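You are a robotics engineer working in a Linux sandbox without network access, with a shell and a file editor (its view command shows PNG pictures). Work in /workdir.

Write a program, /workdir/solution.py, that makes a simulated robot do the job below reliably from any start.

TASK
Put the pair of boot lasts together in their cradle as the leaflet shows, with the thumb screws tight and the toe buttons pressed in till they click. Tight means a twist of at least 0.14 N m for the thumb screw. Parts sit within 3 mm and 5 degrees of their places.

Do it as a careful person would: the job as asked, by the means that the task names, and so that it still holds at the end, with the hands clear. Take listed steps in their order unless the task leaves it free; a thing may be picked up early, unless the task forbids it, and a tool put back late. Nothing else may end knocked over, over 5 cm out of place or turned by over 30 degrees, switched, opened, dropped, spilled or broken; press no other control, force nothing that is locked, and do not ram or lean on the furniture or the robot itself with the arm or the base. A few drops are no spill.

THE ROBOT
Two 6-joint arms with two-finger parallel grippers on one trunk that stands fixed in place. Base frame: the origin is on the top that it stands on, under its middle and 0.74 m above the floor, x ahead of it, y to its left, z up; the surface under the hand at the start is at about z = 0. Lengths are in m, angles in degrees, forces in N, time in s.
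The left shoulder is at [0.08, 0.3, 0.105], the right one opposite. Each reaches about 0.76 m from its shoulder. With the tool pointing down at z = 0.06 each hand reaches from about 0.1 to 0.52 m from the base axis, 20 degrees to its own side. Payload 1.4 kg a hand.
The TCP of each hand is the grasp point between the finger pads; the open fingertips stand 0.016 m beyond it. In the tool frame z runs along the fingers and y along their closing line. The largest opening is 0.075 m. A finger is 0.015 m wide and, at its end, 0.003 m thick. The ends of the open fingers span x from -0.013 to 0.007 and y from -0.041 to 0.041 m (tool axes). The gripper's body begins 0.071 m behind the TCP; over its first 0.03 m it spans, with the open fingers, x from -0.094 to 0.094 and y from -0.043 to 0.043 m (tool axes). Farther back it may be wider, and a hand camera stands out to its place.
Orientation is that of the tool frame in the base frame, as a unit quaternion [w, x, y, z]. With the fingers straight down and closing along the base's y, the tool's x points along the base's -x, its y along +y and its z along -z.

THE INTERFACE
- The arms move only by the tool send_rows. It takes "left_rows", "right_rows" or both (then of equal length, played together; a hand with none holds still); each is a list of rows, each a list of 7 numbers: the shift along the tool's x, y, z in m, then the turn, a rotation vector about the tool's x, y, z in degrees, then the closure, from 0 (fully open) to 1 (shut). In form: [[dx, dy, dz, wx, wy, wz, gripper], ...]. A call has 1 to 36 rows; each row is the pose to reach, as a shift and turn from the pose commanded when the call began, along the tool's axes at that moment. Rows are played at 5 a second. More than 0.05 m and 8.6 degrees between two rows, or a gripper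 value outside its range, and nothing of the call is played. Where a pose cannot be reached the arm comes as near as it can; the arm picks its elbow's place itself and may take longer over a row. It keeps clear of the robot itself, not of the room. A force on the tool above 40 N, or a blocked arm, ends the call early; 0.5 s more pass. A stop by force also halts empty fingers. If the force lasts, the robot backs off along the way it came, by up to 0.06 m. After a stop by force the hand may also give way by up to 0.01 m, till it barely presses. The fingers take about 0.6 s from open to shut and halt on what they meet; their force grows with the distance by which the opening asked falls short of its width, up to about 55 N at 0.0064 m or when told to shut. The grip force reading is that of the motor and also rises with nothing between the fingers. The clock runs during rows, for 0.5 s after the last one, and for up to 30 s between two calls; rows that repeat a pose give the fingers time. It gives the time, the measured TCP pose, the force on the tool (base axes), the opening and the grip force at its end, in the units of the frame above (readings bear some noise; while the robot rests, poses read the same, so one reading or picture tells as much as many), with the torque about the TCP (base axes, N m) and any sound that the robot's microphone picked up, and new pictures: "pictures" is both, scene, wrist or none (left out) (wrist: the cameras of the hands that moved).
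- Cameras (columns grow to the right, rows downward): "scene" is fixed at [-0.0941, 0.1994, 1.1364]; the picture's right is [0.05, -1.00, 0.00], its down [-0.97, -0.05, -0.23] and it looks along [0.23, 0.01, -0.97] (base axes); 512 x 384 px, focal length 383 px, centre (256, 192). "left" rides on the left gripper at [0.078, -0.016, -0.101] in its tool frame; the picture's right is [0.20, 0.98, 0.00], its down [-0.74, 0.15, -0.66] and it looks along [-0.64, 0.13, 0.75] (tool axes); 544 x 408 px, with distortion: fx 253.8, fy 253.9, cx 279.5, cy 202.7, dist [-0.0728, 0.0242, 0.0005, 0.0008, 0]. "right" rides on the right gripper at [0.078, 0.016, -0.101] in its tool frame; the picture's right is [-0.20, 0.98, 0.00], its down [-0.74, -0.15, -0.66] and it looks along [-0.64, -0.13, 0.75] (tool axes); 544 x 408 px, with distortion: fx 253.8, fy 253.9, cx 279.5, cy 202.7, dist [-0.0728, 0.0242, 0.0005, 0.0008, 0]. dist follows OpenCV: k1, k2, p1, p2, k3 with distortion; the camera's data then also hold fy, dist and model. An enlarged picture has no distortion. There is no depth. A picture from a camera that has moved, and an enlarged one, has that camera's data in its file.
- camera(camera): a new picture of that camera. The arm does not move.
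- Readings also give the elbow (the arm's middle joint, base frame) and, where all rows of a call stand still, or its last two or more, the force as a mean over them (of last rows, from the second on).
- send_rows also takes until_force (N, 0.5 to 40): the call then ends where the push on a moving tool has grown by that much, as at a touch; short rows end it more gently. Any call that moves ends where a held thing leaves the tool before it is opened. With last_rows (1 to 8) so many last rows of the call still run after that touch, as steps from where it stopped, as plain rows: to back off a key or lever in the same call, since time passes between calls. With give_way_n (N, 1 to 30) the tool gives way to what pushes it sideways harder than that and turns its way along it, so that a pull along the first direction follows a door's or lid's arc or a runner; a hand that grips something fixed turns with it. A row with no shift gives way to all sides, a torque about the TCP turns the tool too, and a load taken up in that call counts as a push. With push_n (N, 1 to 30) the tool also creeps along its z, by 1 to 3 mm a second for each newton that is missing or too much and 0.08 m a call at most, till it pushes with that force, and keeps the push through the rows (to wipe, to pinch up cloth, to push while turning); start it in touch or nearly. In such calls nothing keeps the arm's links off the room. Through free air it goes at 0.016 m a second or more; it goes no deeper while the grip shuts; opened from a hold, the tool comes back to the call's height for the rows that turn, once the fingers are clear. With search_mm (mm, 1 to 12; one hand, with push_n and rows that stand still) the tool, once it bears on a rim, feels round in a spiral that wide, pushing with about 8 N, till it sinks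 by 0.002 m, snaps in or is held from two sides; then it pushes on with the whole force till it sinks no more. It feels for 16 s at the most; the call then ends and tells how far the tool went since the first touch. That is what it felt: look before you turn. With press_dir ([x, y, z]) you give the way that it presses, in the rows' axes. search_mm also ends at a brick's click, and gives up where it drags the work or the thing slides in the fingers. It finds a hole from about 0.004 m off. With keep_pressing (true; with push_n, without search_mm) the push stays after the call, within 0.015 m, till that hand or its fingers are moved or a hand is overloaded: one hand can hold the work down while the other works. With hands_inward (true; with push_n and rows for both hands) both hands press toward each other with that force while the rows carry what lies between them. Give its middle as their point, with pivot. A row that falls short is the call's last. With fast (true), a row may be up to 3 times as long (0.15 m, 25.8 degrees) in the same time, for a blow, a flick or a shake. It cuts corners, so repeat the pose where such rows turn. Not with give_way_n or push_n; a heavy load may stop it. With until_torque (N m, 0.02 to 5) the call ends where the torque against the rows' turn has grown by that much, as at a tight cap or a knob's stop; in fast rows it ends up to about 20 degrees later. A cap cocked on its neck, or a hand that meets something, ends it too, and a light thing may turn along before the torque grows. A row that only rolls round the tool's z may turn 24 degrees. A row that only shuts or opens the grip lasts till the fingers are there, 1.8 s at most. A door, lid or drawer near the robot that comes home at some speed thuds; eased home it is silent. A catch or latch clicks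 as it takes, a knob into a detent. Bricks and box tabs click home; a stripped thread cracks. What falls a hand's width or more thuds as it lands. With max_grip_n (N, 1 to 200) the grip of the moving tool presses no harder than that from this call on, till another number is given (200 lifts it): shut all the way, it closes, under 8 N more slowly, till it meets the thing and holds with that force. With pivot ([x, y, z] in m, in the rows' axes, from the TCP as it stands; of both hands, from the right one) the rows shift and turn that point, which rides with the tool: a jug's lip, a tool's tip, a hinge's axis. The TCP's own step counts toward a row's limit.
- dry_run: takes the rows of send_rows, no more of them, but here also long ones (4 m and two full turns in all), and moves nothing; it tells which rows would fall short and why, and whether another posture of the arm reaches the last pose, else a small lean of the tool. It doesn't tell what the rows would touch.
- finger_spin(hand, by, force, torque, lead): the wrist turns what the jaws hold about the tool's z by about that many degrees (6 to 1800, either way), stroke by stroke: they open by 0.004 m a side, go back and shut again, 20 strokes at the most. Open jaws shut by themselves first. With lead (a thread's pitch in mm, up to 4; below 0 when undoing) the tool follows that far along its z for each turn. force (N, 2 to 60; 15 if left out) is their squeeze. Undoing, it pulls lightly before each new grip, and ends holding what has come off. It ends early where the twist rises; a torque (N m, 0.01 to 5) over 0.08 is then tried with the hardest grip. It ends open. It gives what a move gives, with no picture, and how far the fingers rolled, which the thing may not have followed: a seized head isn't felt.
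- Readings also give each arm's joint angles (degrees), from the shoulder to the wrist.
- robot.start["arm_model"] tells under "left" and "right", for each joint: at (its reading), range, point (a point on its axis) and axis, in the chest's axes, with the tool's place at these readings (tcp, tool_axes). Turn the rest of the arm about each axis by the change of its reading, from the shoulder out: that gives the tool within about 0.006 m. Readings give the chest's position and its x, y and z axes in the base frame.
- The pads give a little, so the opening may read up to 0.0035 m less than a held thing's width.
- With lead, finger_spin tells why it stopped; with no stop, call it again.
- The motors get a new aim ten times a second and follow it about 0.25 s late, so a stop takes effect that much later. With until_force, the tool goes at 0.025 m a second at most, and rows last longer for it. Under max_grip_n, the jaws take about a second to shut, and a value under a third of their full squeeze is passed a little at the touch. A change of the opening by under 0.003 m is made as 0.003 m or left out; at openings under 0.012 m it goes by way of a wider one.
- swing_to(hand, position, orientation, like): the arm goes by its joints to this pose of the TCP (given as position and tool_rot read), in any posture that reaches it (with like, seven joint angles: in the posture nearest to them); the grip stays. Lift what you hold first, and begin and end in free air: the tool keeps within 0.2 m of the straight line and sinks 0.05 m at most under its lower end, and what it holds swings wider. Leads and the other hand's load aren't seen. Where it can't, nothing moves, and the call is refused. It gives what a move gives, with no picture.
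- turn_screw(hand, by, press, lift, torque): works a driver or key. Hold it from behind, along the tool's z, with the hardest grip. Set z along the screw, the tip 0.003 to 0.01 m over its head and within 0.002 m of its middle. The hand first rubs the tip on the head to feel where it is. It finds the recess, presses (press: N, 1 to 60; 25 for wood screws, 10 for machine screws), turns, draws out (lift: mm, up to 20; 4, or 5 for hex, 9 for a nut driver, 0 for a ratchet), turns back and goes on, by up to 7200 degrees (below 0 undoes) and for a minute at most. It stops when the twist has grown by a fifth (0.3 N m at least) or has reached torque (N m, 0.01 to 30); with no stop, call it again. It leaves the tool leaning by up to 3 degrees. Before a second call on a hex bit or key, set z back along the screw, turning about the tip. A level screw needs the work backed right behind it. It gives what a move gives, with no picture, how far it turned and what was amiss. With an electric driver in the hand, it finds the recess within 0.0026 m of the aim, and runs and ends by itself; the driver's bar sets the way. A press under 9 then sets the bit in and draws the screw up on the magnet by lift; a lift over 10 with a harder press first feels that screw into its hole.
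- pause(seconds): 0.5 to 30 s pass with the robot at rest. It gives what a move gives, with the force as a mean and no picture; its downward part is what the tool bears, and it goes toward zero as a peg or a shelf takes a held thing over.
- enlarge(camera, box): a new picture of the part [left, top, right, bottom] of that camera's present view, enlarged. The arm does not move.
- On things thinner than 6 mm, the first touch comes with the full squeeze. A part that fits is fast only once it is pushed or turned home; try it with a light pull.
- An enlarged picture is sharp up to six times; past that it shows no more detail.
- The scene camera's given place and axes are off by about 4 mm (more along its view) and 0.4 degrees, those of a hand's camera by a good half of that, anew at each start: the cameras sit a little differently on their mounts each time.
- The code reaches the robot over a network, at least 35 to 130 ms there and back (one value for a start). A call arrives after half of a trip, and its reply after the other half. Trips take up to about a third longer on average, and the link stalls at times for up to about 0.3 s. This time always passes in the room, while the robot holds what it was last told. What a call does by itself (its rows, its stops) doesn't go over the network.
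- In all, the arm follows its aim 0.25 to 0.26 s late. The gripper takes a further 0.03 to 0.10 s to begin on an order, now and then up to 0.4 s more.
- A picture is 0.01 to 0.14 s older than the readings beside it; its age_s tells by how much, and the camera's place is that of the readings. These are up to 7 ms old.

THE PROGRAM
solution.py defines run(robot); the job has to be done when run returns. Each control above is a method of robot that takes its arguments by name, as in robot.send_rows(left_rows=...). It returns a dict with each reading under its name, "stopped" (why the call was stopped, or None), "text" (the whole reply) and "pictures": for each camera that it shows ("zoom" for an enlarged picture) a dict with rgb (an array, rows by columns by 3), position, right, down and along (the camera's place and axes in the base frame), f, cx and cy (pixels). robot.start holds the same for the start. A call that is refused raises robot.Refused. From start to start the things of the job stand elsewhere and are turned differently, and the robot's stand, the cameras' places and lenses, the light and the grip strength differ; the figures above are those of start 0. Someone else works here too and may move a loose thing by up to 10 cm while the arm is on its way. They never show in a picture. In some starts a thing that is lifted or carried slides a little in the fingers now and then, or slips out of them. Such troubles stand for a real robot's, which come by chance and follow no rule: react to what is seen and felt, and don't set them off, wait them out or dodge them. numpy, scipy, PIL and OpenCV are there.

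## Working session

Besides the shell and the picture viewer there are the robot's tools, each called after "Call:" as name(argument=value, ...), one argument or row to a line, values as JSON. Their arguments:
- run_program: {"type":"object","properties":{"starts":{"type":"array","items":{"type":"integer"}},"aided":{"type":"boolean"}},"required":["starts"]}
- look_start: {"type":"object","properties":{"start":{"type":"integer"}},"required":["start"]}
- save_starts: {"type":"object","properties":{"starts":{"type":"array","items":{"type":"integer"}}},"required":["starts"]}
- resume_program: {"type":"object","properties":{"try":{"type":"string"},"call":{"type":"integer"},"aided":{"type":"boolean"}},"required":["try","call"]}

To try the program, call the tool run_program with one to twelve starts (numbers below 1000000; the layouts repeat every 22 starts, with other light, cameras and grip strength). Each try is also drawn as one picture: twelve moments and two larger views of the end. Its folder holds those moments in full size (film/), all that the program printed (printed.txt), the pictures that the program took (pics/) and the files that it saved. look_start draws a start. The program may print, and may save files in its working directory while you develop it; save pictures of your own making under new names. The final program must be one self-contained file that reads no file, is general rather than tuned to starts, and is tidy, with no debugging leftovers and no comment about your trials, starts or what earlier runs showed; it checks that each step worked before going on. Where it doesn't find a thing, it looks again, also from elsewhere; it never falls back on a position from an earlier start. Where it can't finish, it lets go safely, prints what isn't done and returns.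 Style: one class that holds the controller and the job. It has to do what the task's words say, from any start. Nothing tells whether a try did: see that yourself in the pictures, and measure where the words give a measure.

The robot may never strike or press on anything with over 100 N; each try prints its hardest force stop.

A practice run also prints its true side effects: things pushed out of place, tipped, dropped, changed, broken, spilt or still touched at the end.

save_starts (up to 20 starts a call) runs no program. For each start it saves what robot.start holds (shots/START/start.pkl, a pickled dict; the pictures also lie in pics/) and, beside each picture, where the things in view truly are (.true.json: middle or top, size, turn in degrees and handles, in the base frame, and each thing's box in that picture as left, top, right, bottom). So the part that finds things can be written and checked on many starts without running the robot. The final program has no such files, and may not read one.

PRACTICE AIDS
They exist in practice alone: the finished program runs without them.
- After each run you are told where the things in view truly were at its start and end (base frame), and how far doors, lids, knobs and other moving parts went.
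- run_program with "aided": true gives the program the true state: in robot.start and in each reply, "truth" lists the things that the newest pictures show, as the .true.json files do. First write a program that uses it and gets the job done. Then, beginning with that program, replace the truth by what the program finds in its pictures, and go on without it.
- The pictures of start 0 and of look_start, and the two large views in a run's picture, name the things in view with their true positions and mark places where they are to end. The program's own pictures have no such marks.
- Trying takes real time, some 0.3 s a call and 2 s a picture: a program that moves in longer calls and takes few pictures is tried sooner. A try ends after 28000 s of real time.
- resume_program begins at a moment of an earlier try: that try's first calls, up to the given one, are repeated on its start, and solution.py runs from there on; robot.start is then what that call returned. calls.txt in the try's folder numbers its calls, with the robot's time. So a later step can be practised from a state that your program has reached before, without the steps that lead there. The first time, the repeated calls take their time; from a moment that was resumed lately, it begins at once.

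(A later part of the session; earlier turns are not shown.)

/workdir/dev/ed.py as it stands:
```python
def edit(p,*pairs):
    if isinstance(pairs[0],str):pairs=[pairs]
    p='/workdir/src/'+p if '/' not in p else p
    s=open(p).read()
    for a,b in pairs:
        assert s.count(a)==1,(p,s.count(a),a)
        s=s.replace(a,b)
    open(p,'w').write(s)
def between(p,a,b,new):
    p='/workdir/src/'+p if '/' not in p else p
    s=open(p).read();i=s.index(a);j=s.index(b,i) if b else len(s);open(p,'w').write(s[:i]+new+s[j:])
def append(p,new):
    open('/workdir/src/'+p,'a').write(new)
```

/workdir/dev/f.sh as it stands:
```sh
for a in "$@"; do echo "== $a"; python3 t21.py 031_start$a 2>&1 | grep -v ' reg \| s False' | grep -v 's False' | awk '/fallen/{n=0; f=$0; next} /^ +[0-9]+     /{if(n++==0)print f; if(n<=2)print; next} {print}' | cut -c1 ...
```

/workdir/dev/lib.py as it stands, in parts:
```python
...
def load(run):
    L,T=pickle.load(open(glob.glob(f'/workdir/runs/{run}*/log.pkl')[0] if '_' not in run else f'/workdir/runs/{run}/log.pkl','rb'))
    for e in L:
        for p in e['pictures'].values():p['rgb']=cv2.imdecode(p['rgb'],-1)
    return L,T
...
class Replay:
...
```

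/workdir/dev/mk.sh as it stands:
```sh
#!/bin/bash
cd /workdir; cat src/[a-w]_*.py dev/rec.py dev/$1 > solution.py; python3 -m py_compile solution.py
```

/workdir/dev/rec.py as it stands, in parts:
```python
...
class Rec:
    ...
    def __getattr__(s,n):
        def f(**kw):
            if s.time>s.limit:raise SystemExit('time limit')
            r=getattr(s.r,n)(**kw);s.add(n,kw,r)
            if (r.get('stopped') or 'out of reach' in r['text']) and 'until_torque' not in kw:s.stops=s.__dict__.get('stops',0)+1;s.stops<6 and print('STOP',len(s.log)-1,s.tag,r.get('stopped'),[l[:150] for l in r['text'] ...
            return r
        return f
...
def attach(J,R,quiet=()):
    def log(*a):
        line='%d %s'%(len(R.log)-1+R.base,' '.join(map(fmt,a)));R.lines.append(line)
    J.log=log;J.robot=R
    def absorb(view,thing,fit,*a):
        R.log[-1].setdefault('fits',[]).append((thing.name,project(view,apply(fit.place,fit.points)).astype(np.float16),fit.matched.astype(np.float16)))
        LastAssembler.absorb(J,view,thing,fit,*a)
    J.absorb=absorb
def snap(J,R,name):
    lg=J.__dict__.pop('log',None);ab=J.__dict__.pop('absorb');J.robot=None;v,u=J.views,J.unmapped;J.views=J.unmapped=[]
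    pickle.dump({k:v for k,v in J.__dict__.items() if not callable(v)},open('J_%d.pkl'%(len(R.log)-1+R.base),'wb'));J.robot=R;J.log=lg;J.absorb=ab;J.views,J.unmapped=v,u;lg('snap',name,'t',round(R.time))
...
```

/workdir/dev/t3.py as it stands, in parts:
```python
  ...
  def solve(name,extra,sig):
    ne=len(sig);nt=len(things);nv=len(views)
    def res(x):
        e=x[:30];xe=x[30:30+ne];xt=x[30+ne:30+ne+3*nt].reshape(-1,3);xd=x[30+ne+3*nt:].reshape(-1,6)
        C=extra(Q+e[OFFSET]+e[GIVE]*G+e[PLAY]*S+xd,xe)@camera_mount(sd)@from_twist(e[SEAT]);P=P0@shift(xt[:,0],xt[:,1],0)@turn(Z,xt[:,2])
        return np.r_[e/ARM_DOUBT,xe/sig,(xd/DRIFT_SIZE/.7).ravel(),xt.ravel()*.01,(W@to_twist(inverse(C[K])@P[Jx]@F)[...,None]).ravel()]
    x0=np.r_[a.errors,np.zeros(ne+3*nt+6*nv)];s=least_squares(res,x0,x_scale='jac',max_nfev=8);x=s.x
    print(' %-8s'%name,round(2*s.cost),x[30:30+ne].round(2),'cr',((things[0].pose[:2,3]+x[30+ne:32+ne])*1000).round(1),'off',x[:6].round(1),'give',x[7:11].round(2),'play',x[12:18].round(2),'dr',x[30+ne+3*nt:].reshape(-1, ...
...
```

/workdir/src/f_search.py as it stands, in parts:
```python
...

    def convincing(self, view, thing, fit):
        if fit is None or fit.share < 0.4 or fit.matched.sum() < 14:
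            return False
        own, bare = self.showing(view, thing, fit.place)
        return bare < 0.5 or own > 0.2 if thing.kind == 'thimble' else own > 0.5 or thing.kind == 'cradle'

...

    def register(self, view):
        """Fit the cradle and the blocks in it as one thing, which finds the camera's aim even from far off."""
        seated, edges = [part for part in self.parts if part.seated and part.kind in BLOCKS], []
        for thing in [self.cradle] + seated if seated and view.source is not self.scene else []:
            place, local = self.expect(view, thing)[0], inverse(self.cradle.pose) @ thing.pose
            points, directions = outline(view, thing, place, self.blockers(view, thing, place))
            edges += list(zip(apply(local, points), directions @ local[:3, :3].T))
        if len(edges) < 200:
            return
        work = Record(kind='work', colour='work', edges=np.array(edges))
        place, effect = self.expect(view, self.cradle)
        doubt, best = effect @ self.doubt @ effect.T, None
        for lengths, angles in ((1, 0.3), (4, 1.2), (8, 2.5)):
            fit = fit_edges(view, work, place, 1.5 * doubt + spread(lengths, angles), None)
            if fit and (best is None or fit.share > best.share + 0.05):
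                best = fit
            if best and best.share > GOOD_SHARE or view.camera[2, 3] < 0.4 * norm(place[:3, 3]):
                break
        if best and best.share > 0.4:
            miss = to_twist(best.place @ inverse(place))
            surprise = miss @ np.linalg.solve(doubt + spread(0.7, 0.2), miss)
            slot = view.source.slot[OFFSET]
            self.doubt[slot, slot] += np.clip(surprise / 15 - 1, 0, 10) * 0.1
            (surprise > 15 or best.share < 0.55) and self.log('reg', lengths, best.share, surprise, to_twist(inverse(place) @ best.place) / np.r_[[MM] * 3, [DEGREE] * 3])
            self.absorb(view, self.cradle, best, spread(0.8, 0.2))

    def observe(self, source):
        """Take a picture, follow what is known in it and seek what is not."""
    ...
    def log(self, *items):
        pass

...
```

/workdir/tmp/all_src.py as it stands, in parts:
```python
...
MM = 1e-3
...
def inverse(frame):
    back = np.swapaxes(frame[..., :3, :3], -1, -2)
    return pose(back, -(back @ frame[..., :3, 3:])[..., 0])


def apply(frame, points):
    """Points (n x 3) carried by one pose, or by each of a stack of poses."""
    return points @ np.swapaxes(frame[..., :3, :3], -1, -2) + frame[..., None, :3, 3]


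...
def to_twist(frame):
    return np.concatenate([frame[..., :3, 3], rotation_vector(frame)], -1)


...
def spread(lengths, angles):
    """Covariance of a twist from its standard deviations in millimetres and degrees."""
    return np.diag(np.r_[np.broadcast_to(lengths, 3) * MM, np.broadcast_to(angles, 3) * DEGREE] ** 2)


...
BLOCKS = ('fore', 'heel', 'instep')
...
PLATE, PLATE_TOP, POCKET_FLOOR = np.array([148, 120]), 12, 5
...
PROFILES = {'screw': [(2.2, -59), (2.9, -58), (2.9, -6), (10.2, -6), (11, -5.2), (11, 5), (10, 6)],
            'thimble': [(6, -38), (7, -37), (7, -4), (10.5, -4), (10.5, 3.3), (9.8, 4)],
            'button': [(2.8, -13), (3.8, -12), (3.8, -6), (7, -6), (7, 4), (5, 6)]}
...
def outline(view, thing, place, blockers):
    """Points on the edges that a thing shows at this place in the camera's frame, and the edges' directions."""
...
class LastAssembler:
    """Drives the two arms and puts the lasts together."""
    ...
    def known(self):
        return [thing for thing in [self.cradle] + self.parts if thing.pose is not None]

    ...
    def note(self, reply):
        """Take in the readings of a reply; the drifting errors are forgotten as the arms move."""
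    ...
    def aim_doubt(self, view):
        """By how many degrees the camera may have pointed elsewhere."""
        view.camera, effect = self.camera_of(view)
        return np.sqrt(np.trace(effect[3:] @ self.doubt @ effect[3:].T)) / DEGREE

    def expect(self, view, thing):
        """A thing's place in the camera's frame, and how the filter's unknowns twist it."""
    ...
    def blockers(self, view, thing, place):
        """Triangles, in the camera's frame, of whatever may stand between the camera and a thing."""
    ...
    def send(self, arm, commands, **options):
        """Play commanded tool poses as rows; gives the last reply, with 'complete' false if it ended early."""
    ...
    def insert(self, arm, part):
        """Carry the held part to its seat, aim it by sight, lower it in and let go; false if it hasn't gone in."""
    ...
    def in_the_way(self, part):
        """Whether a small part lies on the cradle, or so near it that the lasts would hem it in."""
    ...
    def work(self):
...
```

View /workdir/tmp/m.png

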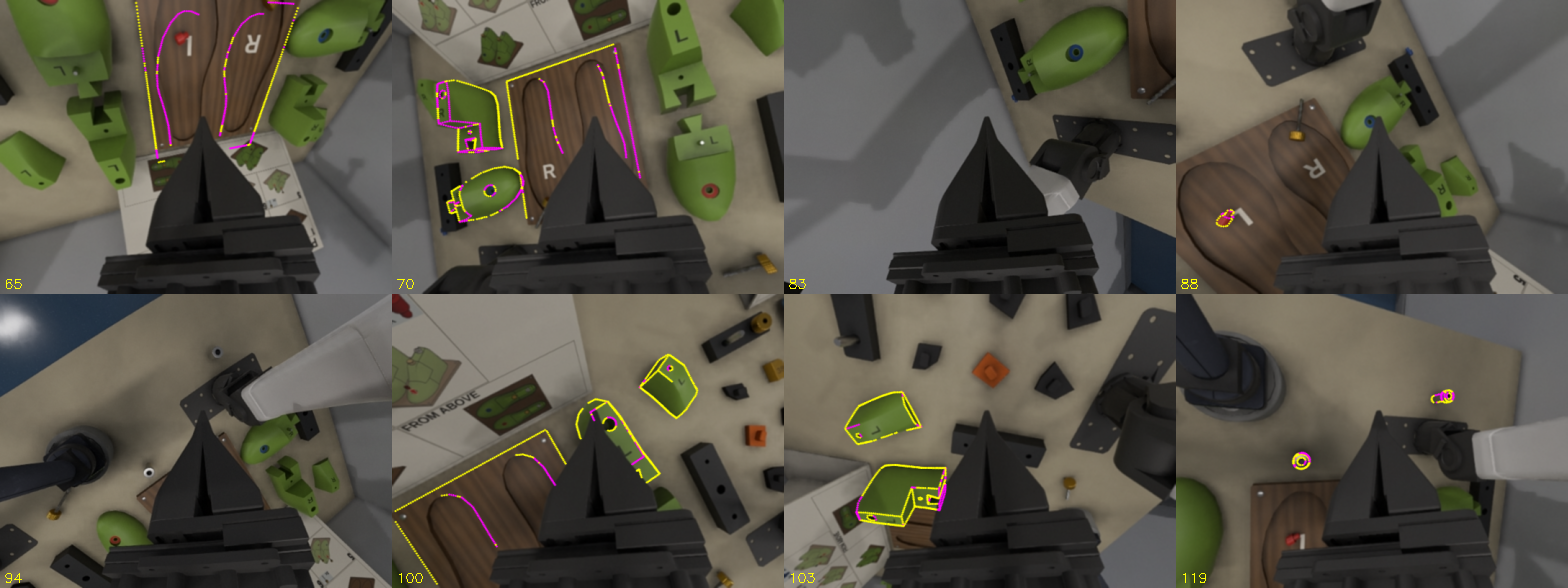

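```bash
cd /workdir/dev; cat > e.py <<'E'
from ed import *
between('f_search.py','    def register(self','        if len(edges) < 200','''    def register(self, view):
        """Fit the cradle and the blocks in it, or else round it, as one thing: this finds an aim that is far off."""
        blocks, edges = [part for part in self.known() if part.kind in BLOCKS and part.holder is None], []
        seated = [part for part in blocks if part.seated]
        for thing in [self.cradle] + (seated or blocks) if blocks and view.source is not self.scene else []:
            place, local = self.expect(view, thing)[0], inverse(self.cradle.pose) @ thing.pose
            points, directions = outline(view, thing, place, self.blockers(view, thing, place))
            edges += list(zip(apply(local, points), directions @ local[:3, :3].T))
''')
edit('f_search.py',("self.absorb(view, self.cradle, best, spread(0.8, 0.2))","self.absorb(view, self.cradle, best, spread(0.8, 0.2) if seated else spread(3, 0.7))"),
("        if best and best.share > 0.4:\n","        self.log('REG', self.aim_doubt(view), lengths, best and best.share, len(edges))\n        if best and best.share > 0.4:\n"))
E
python3 e.py; cat > t26.py <<'E'
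"first sightings"
from lib import *
exec(open('rec.py').read().split('def fmt')[1].split('def attach')[0].join(['def fmt','']))
for run in sys.argv[1:]:
    L,T=load(run);R=Replay(L);J=LastAssembler(R);out=[];n={'left':0,'right':0,'scene':0}
    J.seek_small_parts=lambda v:None;J.tick_off=lambda v:None
    J.log=lambda *a:a[0]=='REG' and cur.append('R%d/%.2f'%(a[2],a[3] or 0))
    def measure(v,t,*a):
        d=J.aim_doubt(v);f=LastAssembler.measure(J,v,t,*a)
        if f and f.count>60:cur.append('%s%s%.2f'%(t.name[0]+t.kind[0],'!'*int(d>1.5),f.share))
        return f
    J.measure=measure;skip=0
    for i,e in enumerate(L[1:400],1):
        R.i=i
        if 'left_opening' in e:
            J.note(e)
            if max(a.opening for a in J.arms)>.01 and i>10 and not skip:skip=1
        elif e['call']=='camera':
            c=e['kw']['camera'];cur=[];n[c]+=1
            if skip and (c=='left' or n[c]>3) or n[c]>(14 if c=='left' else 4):continue
            v=J.observe({'scene':J.scene,'left':J.arms[0],'right':J.arms[1]}[c])
            if n[c]<=(2 if c=='left' else 3) and c!='scene':out.append('%s%d: %s'%(c[0].upper(),i,' '.join(cur)))
    print(run,' | '.join(out),flush=True)
E
export OMP_NUM_THREADS=1 OPENBLAS_NUM_THREADS=1; (python3 t26.py 031_start{7,1,9,11,12} 030_start{2,5} > ../tmp/a.txt 2>&1 & python3 t26.py 031_start{14,15,19} 030_start{6,18} 027_start{0,17} 028_start4 > ../tmp/b.txt 2>&1; wait); cat ../tmp/a.txt ../tmp/b.txt
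```

```text
031_start7 L8: cc!0.88 | L15: cc0.88 | R65: R1/0.72 cc0.72 lh0.87 rh0.73 lf0.80 rf0.69 li0.93 | R70: R1/0.71 cc0.65 lh0.81 rh0.70 lf0.76 rf0.68 li0.97 | R73: li0.96
031_start1 L8: cc!0.83 | L11: cc!0.91 | R62: R1/0.67 cc0.72 lh0.87 lf0.85 li0.93 | R65: R1/0.74 cc0.65 lh0.87 rh0.89 lf0.86 li0.79 | R68: 
031_start9 L8: cc!0.82 | L11: cc!0.81 | R59: R1/0.82 cc0.73 lh0.90 rh0.85 lf0.80 | R64: R1/0.80 cc0.72 lh0.90 lf0.82 rf0.79 | R68: R1/0.84 lf0.84
031_start11 L8: cc!0.95 | L15: R1/0.95 cc0.95 | R371: R8/0.44 cc0.65 rh0.11 lf0.01 | R374: R8/0.43 cc0.46 rf0.00 | R377: 
031_start12 L8: cc!0.95 | L14: cc0.94 | R63: R1/0.72 cc0.73 rh0.80 lf0.71 rf0.78 | R66: R1/0.68 cc0.58 lh0.83 rh0.87 lf0.77 | R69: R1/0.85 lh0.86 li0.87
030_start2 L8: cc!0.93 | L12: cc0.65 | R198: R8/0.32 cc!0.63 lh0.00 rh0.02 lf0.00 | R201: R8/0.50 cc0.40 ri0.90 | R205: 
030_start5 L8: cc!0.84 | L12: cc0.83 | R60: R1/0.65 cc0.54 lh0.73 lf0.79 | R63: R1/0.71 cc0.73 rh0.75 lf0.78 rf0.73 | R66: R1/0.24 lf0.13 rf0.08
031_start14 L8: cc!0.88 | L11: cc!0.75 | R60: R1/0.78 cc0.72 lh0.91 lf0.77 rf0.75 li0.86 | R63: R1/0.81 cc0.70 lh0.86 lf0.81 li0.93 | R66: 
031_start15 L8: cc!0.82 | L12: R1/0.80 cc0.85 rf0.78 | R61: R1/0.78 cc0.72 lh0.91 lf0.82 | R64: R1/0.78 cc0.67 lh0.88 lf0.74 | R67: R8/0.55 cc0.21 rh0.52 rf0.84
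031_start19 L8: cc!0.87 | L12: R1/0.84 cc0.85 | R60: R1/0.86 cc0.92 lh0.88 rh0.89 lf0.81 li0.93 | R63: R1/0.79 cc0.72 lh0.85 rh0.83 rf0.82 li0.98 | R66: li0.92
030_start6 L8: cc!0.90 | L12: R1/0.87 cc0.90 lf0.87
030_start18 L8: cc!0.87 | L11: cc!0.92 | R62: R1/0.66 lh0.84 lf0.82 rf0.44 li0.81 | R66: R1/0.67 cc0.65 lh0.80 rh0.75 lf0.68
027_start0 L8: cc!0.94 | L13: cc0.96 | R285: R8/0.29 cc!0.55 lh0.00 rh0.02 ri0.89 | R289: R1/0.73 cc0.63 | R293: R1/0.88 li0.89
027_start17 L8: cc!0.87 | L15: R1/0.85 cc0.86 rh0.85 | R60: R1/0.71 cc0.66 lh0.79 rh0.72 lf0.77 rf0.76 li0.86 | R63: R1/0.75 cc0.71 lh0.83 lf0.77 li0.79 | R66: R1/0.76 lf0.74 li0.93
028_start4 L8: cc!0.91 | L13: cc0.92
```

```bash
cd /workdir/dev; cat > e.py <<'E'
from ed import *
edit('f_search.py',("        self.log('REG', self.aim_doubt(view), lengths, best and best.share, len(edges))\n        if best and best.share > 0.4:\n","        if best and best.share > self.least_share(view):\n"),
("""            miss = to_twist(best.place @ inverse(place))
            surprise = miss @ np.linalg.solve(doubt + spread(0.7, 0.2), miss)
""","""            miss, looseness = to_twist(best.place @ inverse(place)), spread(0.8, 0.2) if seated else spread(3, 0.7)
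            surprise = miss @ np.linalg.solve(doubt + looseness, miss)
"""),("best, spread(0.8, 0.2) if seated else spread(3, 0.7))","best, looseness)"),
("""    def convincing(self, view, thing, fit):
        if fit is None or fit.share < 0.4 or""","""    def least_share(self, view):
        """How much of an outline has to match; more while the camera's aim is so unsure that a wrong fit is likely."""
        return 0.4 if self.aim_doubt(view) < 1.5 else 0.55

    def convincing(self, view, thing, fit):
        if fit is None or fit.share < self.least_share(view) or"""))
E
python3 e.py; cat > x12.py <<'E'
def go(R):
    J=LastAssembler(R);attach(J,R);R.limit=1500
    rng=np.random.default_rng(int(abs(R.start['left_position'][0]*1e4+R.start['right_position'][2]*1e6)))
    complete=J.complete;send=R.__getattr__('send_rows');insert=J.insert;left={p.name:{'fore':int(rng.random()<.4),'heel':2,'instep':2}.get(p.kind,0) for p in J.parts};armed=[]
    def c(p):
        if p.kind in PROFILES:raise SystemExit('blocks done')
        complete(p);snap(J,R,p.name)
    J.complete=c
    def ins(arm,p):
        armed[:]=[1]*(left[p.name]>0)
        try:return insert(arm,p)
        finally:armed[:]=[]
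    J.insert=ins
    def rows(**kw):
        h='left' if 'left_rows' in kw else 'right';arm=J.arms[h=='right'];r=kw[h+'_rows']
        if arm.held and len(r)>=7 and armed:
            armed[:]=[];left[arm.held.name]-=1
            k=rng.integers(3,min(len(r)-2,10));g=1-arm.hold.opening/75
            send(**{**kw,h+'_rows':r[:k]+[x[:6]+[g] for x in r[k:k+2]]})
            e=dict(send(**{**kw,h+'_rows':[[0,0,0,0,0,0,1]]*3}));J.log('DROP',arm.held.name,k,len(r))
            e['stopped']='the held thing left the tool';return e
        return send(**kw)
    R.send_rows=rows
    J.in_the_way=lambda p:LastAssembler.in_the_way(J,p) and np.abs(apply(inverse(J.cradle.pose)@p.pose,p.shape.points)[:,:2]/MM/PLATE).max(1).min()<1
    J.work()
E
export OMP_NUM_THREADS=1 OPENBLAS_NUM_THREADS=1; ./mk.sh x12.py; cat t13.py | head -30; (timeout 300 python3 t13.py 030_start6/J_656.pkl '[10]' 2>&1 | tail -5 & N=4 bash f.sh "1 117 131 170 1" "7 713 742 779 3"  "12 351 364 400 3" "12 400 414 450 4" "14 509 525 560 3" "19 180 196 228 1" "19 506 520 560 5" "9 0 169 200 0"; wait)
```

```text
from mock import *
class M(Mock):
    k=0
    def dry_run(s,**kw):
        r=np.array(list(kw.values())[0]);assert len(r)<=36;return {'text':'every row is in reach'}
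    def send_rows(s,**kw):
        r=Mock.send_rows(s,**kw);s.n+=1
        for h in SIDES:
            if h+'_rows' in kw and kw[h+'_rows'][-1][6]==1:r[h+'_opening']=s.st[h+'_opening']=.02
        if 'until_torque' in kw:
            s.k+=1
            if s.k>4:r['stopped']='torque'
        if 'push_n' in kw:r['heard']='snap'
        return r
J=loadJ(sys.argv[1]);J.wall=.79;J.latched=False;R=J.robot=M(0)
for a in J.arms:
    R.T[a.name]=a.command;a.barred=[]
exec(open('rec.py').read().split('def fmt')[1].split('def attach')[0].join(['def fmt','']))
J.log=lambda *a:a[0]!='~' and print(R.n,R.rows,*map(fmt,a))
J.inspect=lambda *a,**k:True
J.lean_of=lambda v,b:J.seat(b);J.photograph=lambda a:None
for i in eval(sys.argv[2]):
    t=time.time();J.complete(J.parts[i]);print(J.parts[i].name,J.parts[i].done,time.time()-t)
== 1 117 131 170 1
   138     [0.70 0.82] [0.03 -0.12 -0.99] [225.8 528.6 5.4] 2.21
138 0.5s ('[224.4 533.2 36.2]', '[10.5 0.1 -0.0]', '[322.2 386.6 0.1]') [([0.24, 0.528, 0.038], 10)]
   140 REG 0.285 1 0.62 322
140 0.1s ('[224.7 532.8 37.8]', '[10.4 0.4 0.0]', '[322.2 386.6 0.1]') [([0.24, 0.528, 0.038], 10)]
== 7 713 742 779 3
22 128 seated? left button [0.0000 0.0000 0.0000 0.0000 0.0000 0.0000]
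22 128 over left button left 0.185
29 181 pushed 14 snap [249.3 319.9 68.7] (-0.3 -0.5 0.6)
30 187 seated? left button [0.0000 0.0000 0.0000 0.0000 0.0000 0.0000]
left button True 3.653308629989624
   745 heel ((r 0.81) (l 0.57))
745 0.6s ('[340.3 334.3 49.0]', '[-0.0009 0.0052 -0.0000]', '[298.2 121.2 -0.3]') [([0.316, 0.345, 0.049], 0)]
   749 REG 0.279 1 0.698 328
749 0.2s ('[340.1 334.4 49.0]', '[-0.0065 0.0004 0.0000]', '[298.2 121.2 -0.3]') [([0.316, 0.345, 0.049], 0)]
== 12 351 364 400 3
   371     [0.84 0.78] [-0.06 0.15 -0.99] [428.4 425.1 6.6] 2.9
371 0.6s ('[429.3 428.6 56.6]', '[9.4 -0.1 0.4]', '[330.0 281.0 -0.5]') [([0.433, 0.428, 0.057], 10)]
   373 REG 0.268 8 0.583 726
373 0.2s ('[429.3 428.5 56.4]', '[9.4 -0.2 0.3]', '[330.0 281.0 -0.5]') [([0.433, 0.428, 0.057], 10)]
== 12 400 414 450 4
   420     [0.42 0.61] [-0.10 0.89 0.45] [369.7 120.2 38.2] 27.9
420 0.5s ('[378.6 128.3 28.6]', '[-8.0 2.6 0.0]', '[330.1 280.8 -0.5]') [([0.385, 0.129, 0.031], 10)]
   423 REG 0.286 1 0.708 1075
423 0.2s ('[378.9 128.4 30.0]', '[-9.6 0.4 0.2]', '[330.1 280.7 -0.5]') [([0.385, 0.129, 0.031], 10)]
== 14 509 525 560 3
   528 REG 0.291 1 0.629 620
   528 heel ((r 0.76) (l 0.55))
528 0.7s ('[399.4 350.3 49.0]', '[-0.0053 -0.0026 0.0000]', '[325.5 189.9 -0.5]') [([0.413, 0.338, 0.049], 0)]
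532 0.3s ('[399.3 350.4 49.0]', '[-0.0004 -0.0077 0.0000]', '[325.5 189.9 -0.5]') [([0.413, 0.338, 0.049], 0)]
== 19 180 196 228 1
   203     [0.71 0.52] [-0.21 0.02 -0.98] [268.6 186.7 20.5] 38.1
   203 instep ((r 0.91) (r 0.9) (l 0.43) (l 0.4))
203 1.0s ('[267.1 193.6 41.6]', '[-0.16 -0.23 0.00]', '[328.1 85.4 -0.1]') [([0.275, 0.188, 0.043], 0)]
205 0.1s ('[267.4 192.6 42.7]', '[-0.07 0.02 -0.00]', '[328.1 85.4 -0.1]') [([0.275, 0.188, 0.043], 0)]
== 19 506 520 560 5
   526     [0.90 0.88] [0.34 0.00 -0.94] [398.6 255.0 13.8] 1.42
526 1.1s ('[395.7 258.9 21.2]', '[0.22 0.80 0.00]', '[328.1 85.6 -0.2]') [([0.404, 0.25, 0.024], 0)]
   530 REG 0.277 1 0.776 308
530 0.4s ('[395.6 258.2 23.3]', '[0.03 0.87 -0.00]', '[328.1 85.6 -0.2]') [([0.404, 0.25, 0.024], 0)]
== 9 0 169 200 0
  File "/workdir/dev/lib.py", line 75, in loadJ
    J=LastAssembler(Fake(pickle.load(open('/workdir/shots/0/start.pkl','rb'))));fresh=J.parts;J.__dict__.update(pickle.load(open('
                                                                                                                            ~~~~^^
FileNotFoundError: [Errno 2] No such file or directory: '/workdir/runs/031_start9/J_0.pkl'  File "/workdir/dev/e.py", line 10
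    """How much of an outline has to match; more while the camera's aim is so unsure that a wrong fit is likely."""
                                                                 ^
SyntaxError: unterminated string literal (detected at line 10)
```

```bash
cd /workdir; ls; wc -l src/*.py; cat dev/ed.py; cat dev/mk.sh; cat dev/x12.py; cat dev/rec.py
```

```text
__pycache__
dev
kin_test.py
pics
runs
shots
solution.py
src
start0
tmp
tools_montage.py
   186 src/a_kin.py
   289 src/b_shapes.py
   321 src/c_vision.py
   120 src/c_wgrasp.py
   254 src/d_state.py
   247 src/e_motion.py
   469 src/f_search.py
   132 src/g_plan.py
   400 src/h_handle.py
   166 src/i_job.py
  2584 total
def edit(p,*pairs):
    if isinstance(pairs[0],str):pairs=[pairs]
    p='/workdir/src/'+p if '/' not in p else p
    s=open(p).read()
    for a,b in pairs:
        assert s.count(a)==1,(p,s.count(a),a)
        s=s.replace(a,b)
    open(p,'w').write(s)
def between(p,a,b,new):
    p='/workdir/src/'+p if '/' not in p else p
    s=open(p).read();i=s.index(a);j=s.index(b,i) if b else len(s);open(p,'w').write(s[:i]+new+s[j:])
def append(p,new):
    open('/workdir/src/'+p,'a').write(new)
#!/bin/bash
cd /workdir; cat src/[a-w]_*.py dev/rec.py dev/$1 > solution.py; python3 -m py_compile solution.py
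def go(R):
    J=LastAssembler(R);attach(J,R);R.limit=1500
    rng=np.random.default_rng(int(abs(R.start['left_position'][0]*1e4+R.start['right_position'][2]*1e6)))
    complete=J.complete;send=R.__getattr__('send_rows');insert=J.insert;left={p.name:{'fore':int(rng.random()<.4),'heel':2,'instep':2}.get(p.kind,0) for p in J.parts};armed=[]
    def c(p):
        if p.kind in PROFILES:raise SystemExit('blocks done')
        complete(p);snap(J,R,p.name)
    J.complete=c
    def ins(arm,p):
        armed[:]=[1]*(left[p.name]>0)
        try:return insert(arm,p)
        finally:armed[:]=[]
    J.insert=ins
    def rows(**kw):
        h='left' if 'left_rows' in kw else 'right';arm=J.arms[h=='right'];r=kw[h+'_rows']
        if arm.held and len(r)>=7 and armed:
            armed[:]=[];left[arm.held.name]-=1
            k=rng.integers(3,min(len(r)-2,10));g=1-arm.hold.opening/75
            send(**{**kw,h+'_rows':r[:k]+[x[:6]+[g] for x in r[k:k+2]]})
            e=dict(send(**{**kw,h+'_rows':[[0,0,0,0,0,0,1]]*3}));J.log('DROP',arm.held.name,k,len(r))
            e['stopped']='the held thing left the tool';return e
        return send(**kw)
    R.send_rows=rows
    J.in_the_way=lambda p:LastAssembler.in_the_way(J,p) and np.abs(apply(inverse(J.cradle.pose)@p.pose,p.shape.points)[:,:2]/MM/PLATE).max(1).min()<1
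    J.work()


import pickle, time
np.set_printoptions(precision=3,suppress=True,linewidth=170)
class Rec:
    "logs all calls"
    def __init__(s,robot):
        s.r=robot;s.start=robot.start;s.Refused=robot.Refused;s.log=[];s.tag='';s.truth={};s.lines=[];s.base=0;s.limit=2000;s.time=0;s.add('start',{},robot.start)
    def add(s,n,kw,r):
        for th in r.get('truth') or []:
            key=[k for k,t in s.truth.items() if t['name']==th['name'] and (np.linalg.norm(np.subtract(t['centre'],th['centre']))<.01 or th['name'] not in('thumb screw','steel thimble','leaflet','black tread block'))]
            s.truth[key[0] if key else len(s.truth)]=th
        e=dict(r);e['call']=n;e['kw']=kw;e['tag']=s.tag;e.pop('arm_model',None)
        e['pictures']={k:{**p,'rgb':cv2.imencode('.png',p['rgb'])[1]} for k,p in (r.get('pictures') or {}).items()}
        s.log.append(e);s.time=r.get('time',s.time)
    def dry_run(s,**kw):
        r=s.r.dry_run(**kw);s.log.append({'call':'dry_run','kw':{},'pictures':{},'text':r['text']});return r
    def __getattr__(s,n):
        def f(**kw):
            if s.time>s.limit:raise SystemExit('time limit')
            r=getattr(s.r,n)(**kw);s.add(n,kw,r)
            if (r.get('stopped') or 'out of reach' in r['text']) and 'until_torque' not in kw:s.stops=s.__dict__.get('stops',0)+1;s.stops<6 and print('STOP',len(s.log)-1,s.tag,r.get('stopped'),[l[:150] for l in r['text'].split('\n') if 'reach' in l][:1])
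            return r
        return f
    def save(s): pickle.dump((s.log,list(s.truth.values())),open('log.pkl','wb'));open('lines.txt','w').write('\n'.join(s.lines)+'\n')
def run(robot):
    R=Rec(robot)
    try: go(R)
    except SystemExit as e:print(e)
    finally: R.save()
def fmt(a):
    if isinstance(a,np.ndarray):return '['+' '.join('%.1f'%x if abs(a).max()>1.5 else '%.2f'%x if abs(a).max()>.03 else '%.4f'%x for x in a.ravel())+']'
    if isinstance(a,(float,np.floating)):return '%.3g'%a
    if isinstance(a,(tuple,list)):return '('+' '.join(map(fmt,a))+')'
    return str(a)
def attach(J,R,quiet=()):
    def log(*a):
        line='%d %s'%(len(R.log)-1+R.base,' '.join(map(fmt,a)));R.lines.append(line)
    J.log=log;J.robot=R
    def absorb(view,thing,fit,*a):
        R.log[-1].setdefault('fits',[]).append((thing.name,project(view,apply(fit.place,fit.points)).astype(np.float16),fit.matched.astype(np.float16)))
        LastAssembler.absorb(J,view,thing,fit,*a)
    J.absorb=absorb
def snap(J,R,name):
    lg=J.__dict__.pop('log',None);ab=J.__dict__.pop('absorb');J.robot=None;v,u=J.views,J.unmapped;J.views=J.unmapped=[]
    pickle.dump({k:v for k,v in J.__dict__.items() if not callable(v)},open('J_%d.pkl'%(len(R.log)-1+R.base),'wb'));J.robot=R;J.log=lg;J.absorb=ab;J.views,J.unmapped=v,u;lg('snap',name,'t',round(R.time))
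def restore(R,path):
    J=LastAssembler(R);fresh=J.parts;J.__dict__.update(pickle.load(open(path,'rb')));R.base=int(path.split('_')[-1][:-4]);J.views=[];J.unmapped=[]
    for p,f in zip(J.parts,fresh):p.shape,p.holds=f.shape,f.holds;p.cover=J.parts[4+(p.side<0)];p.__dict__.setdefault('last_seen',None)
    for a in J.arms:a.__dict__.setdefault('barred',[])
    attach(J,R);return J
```

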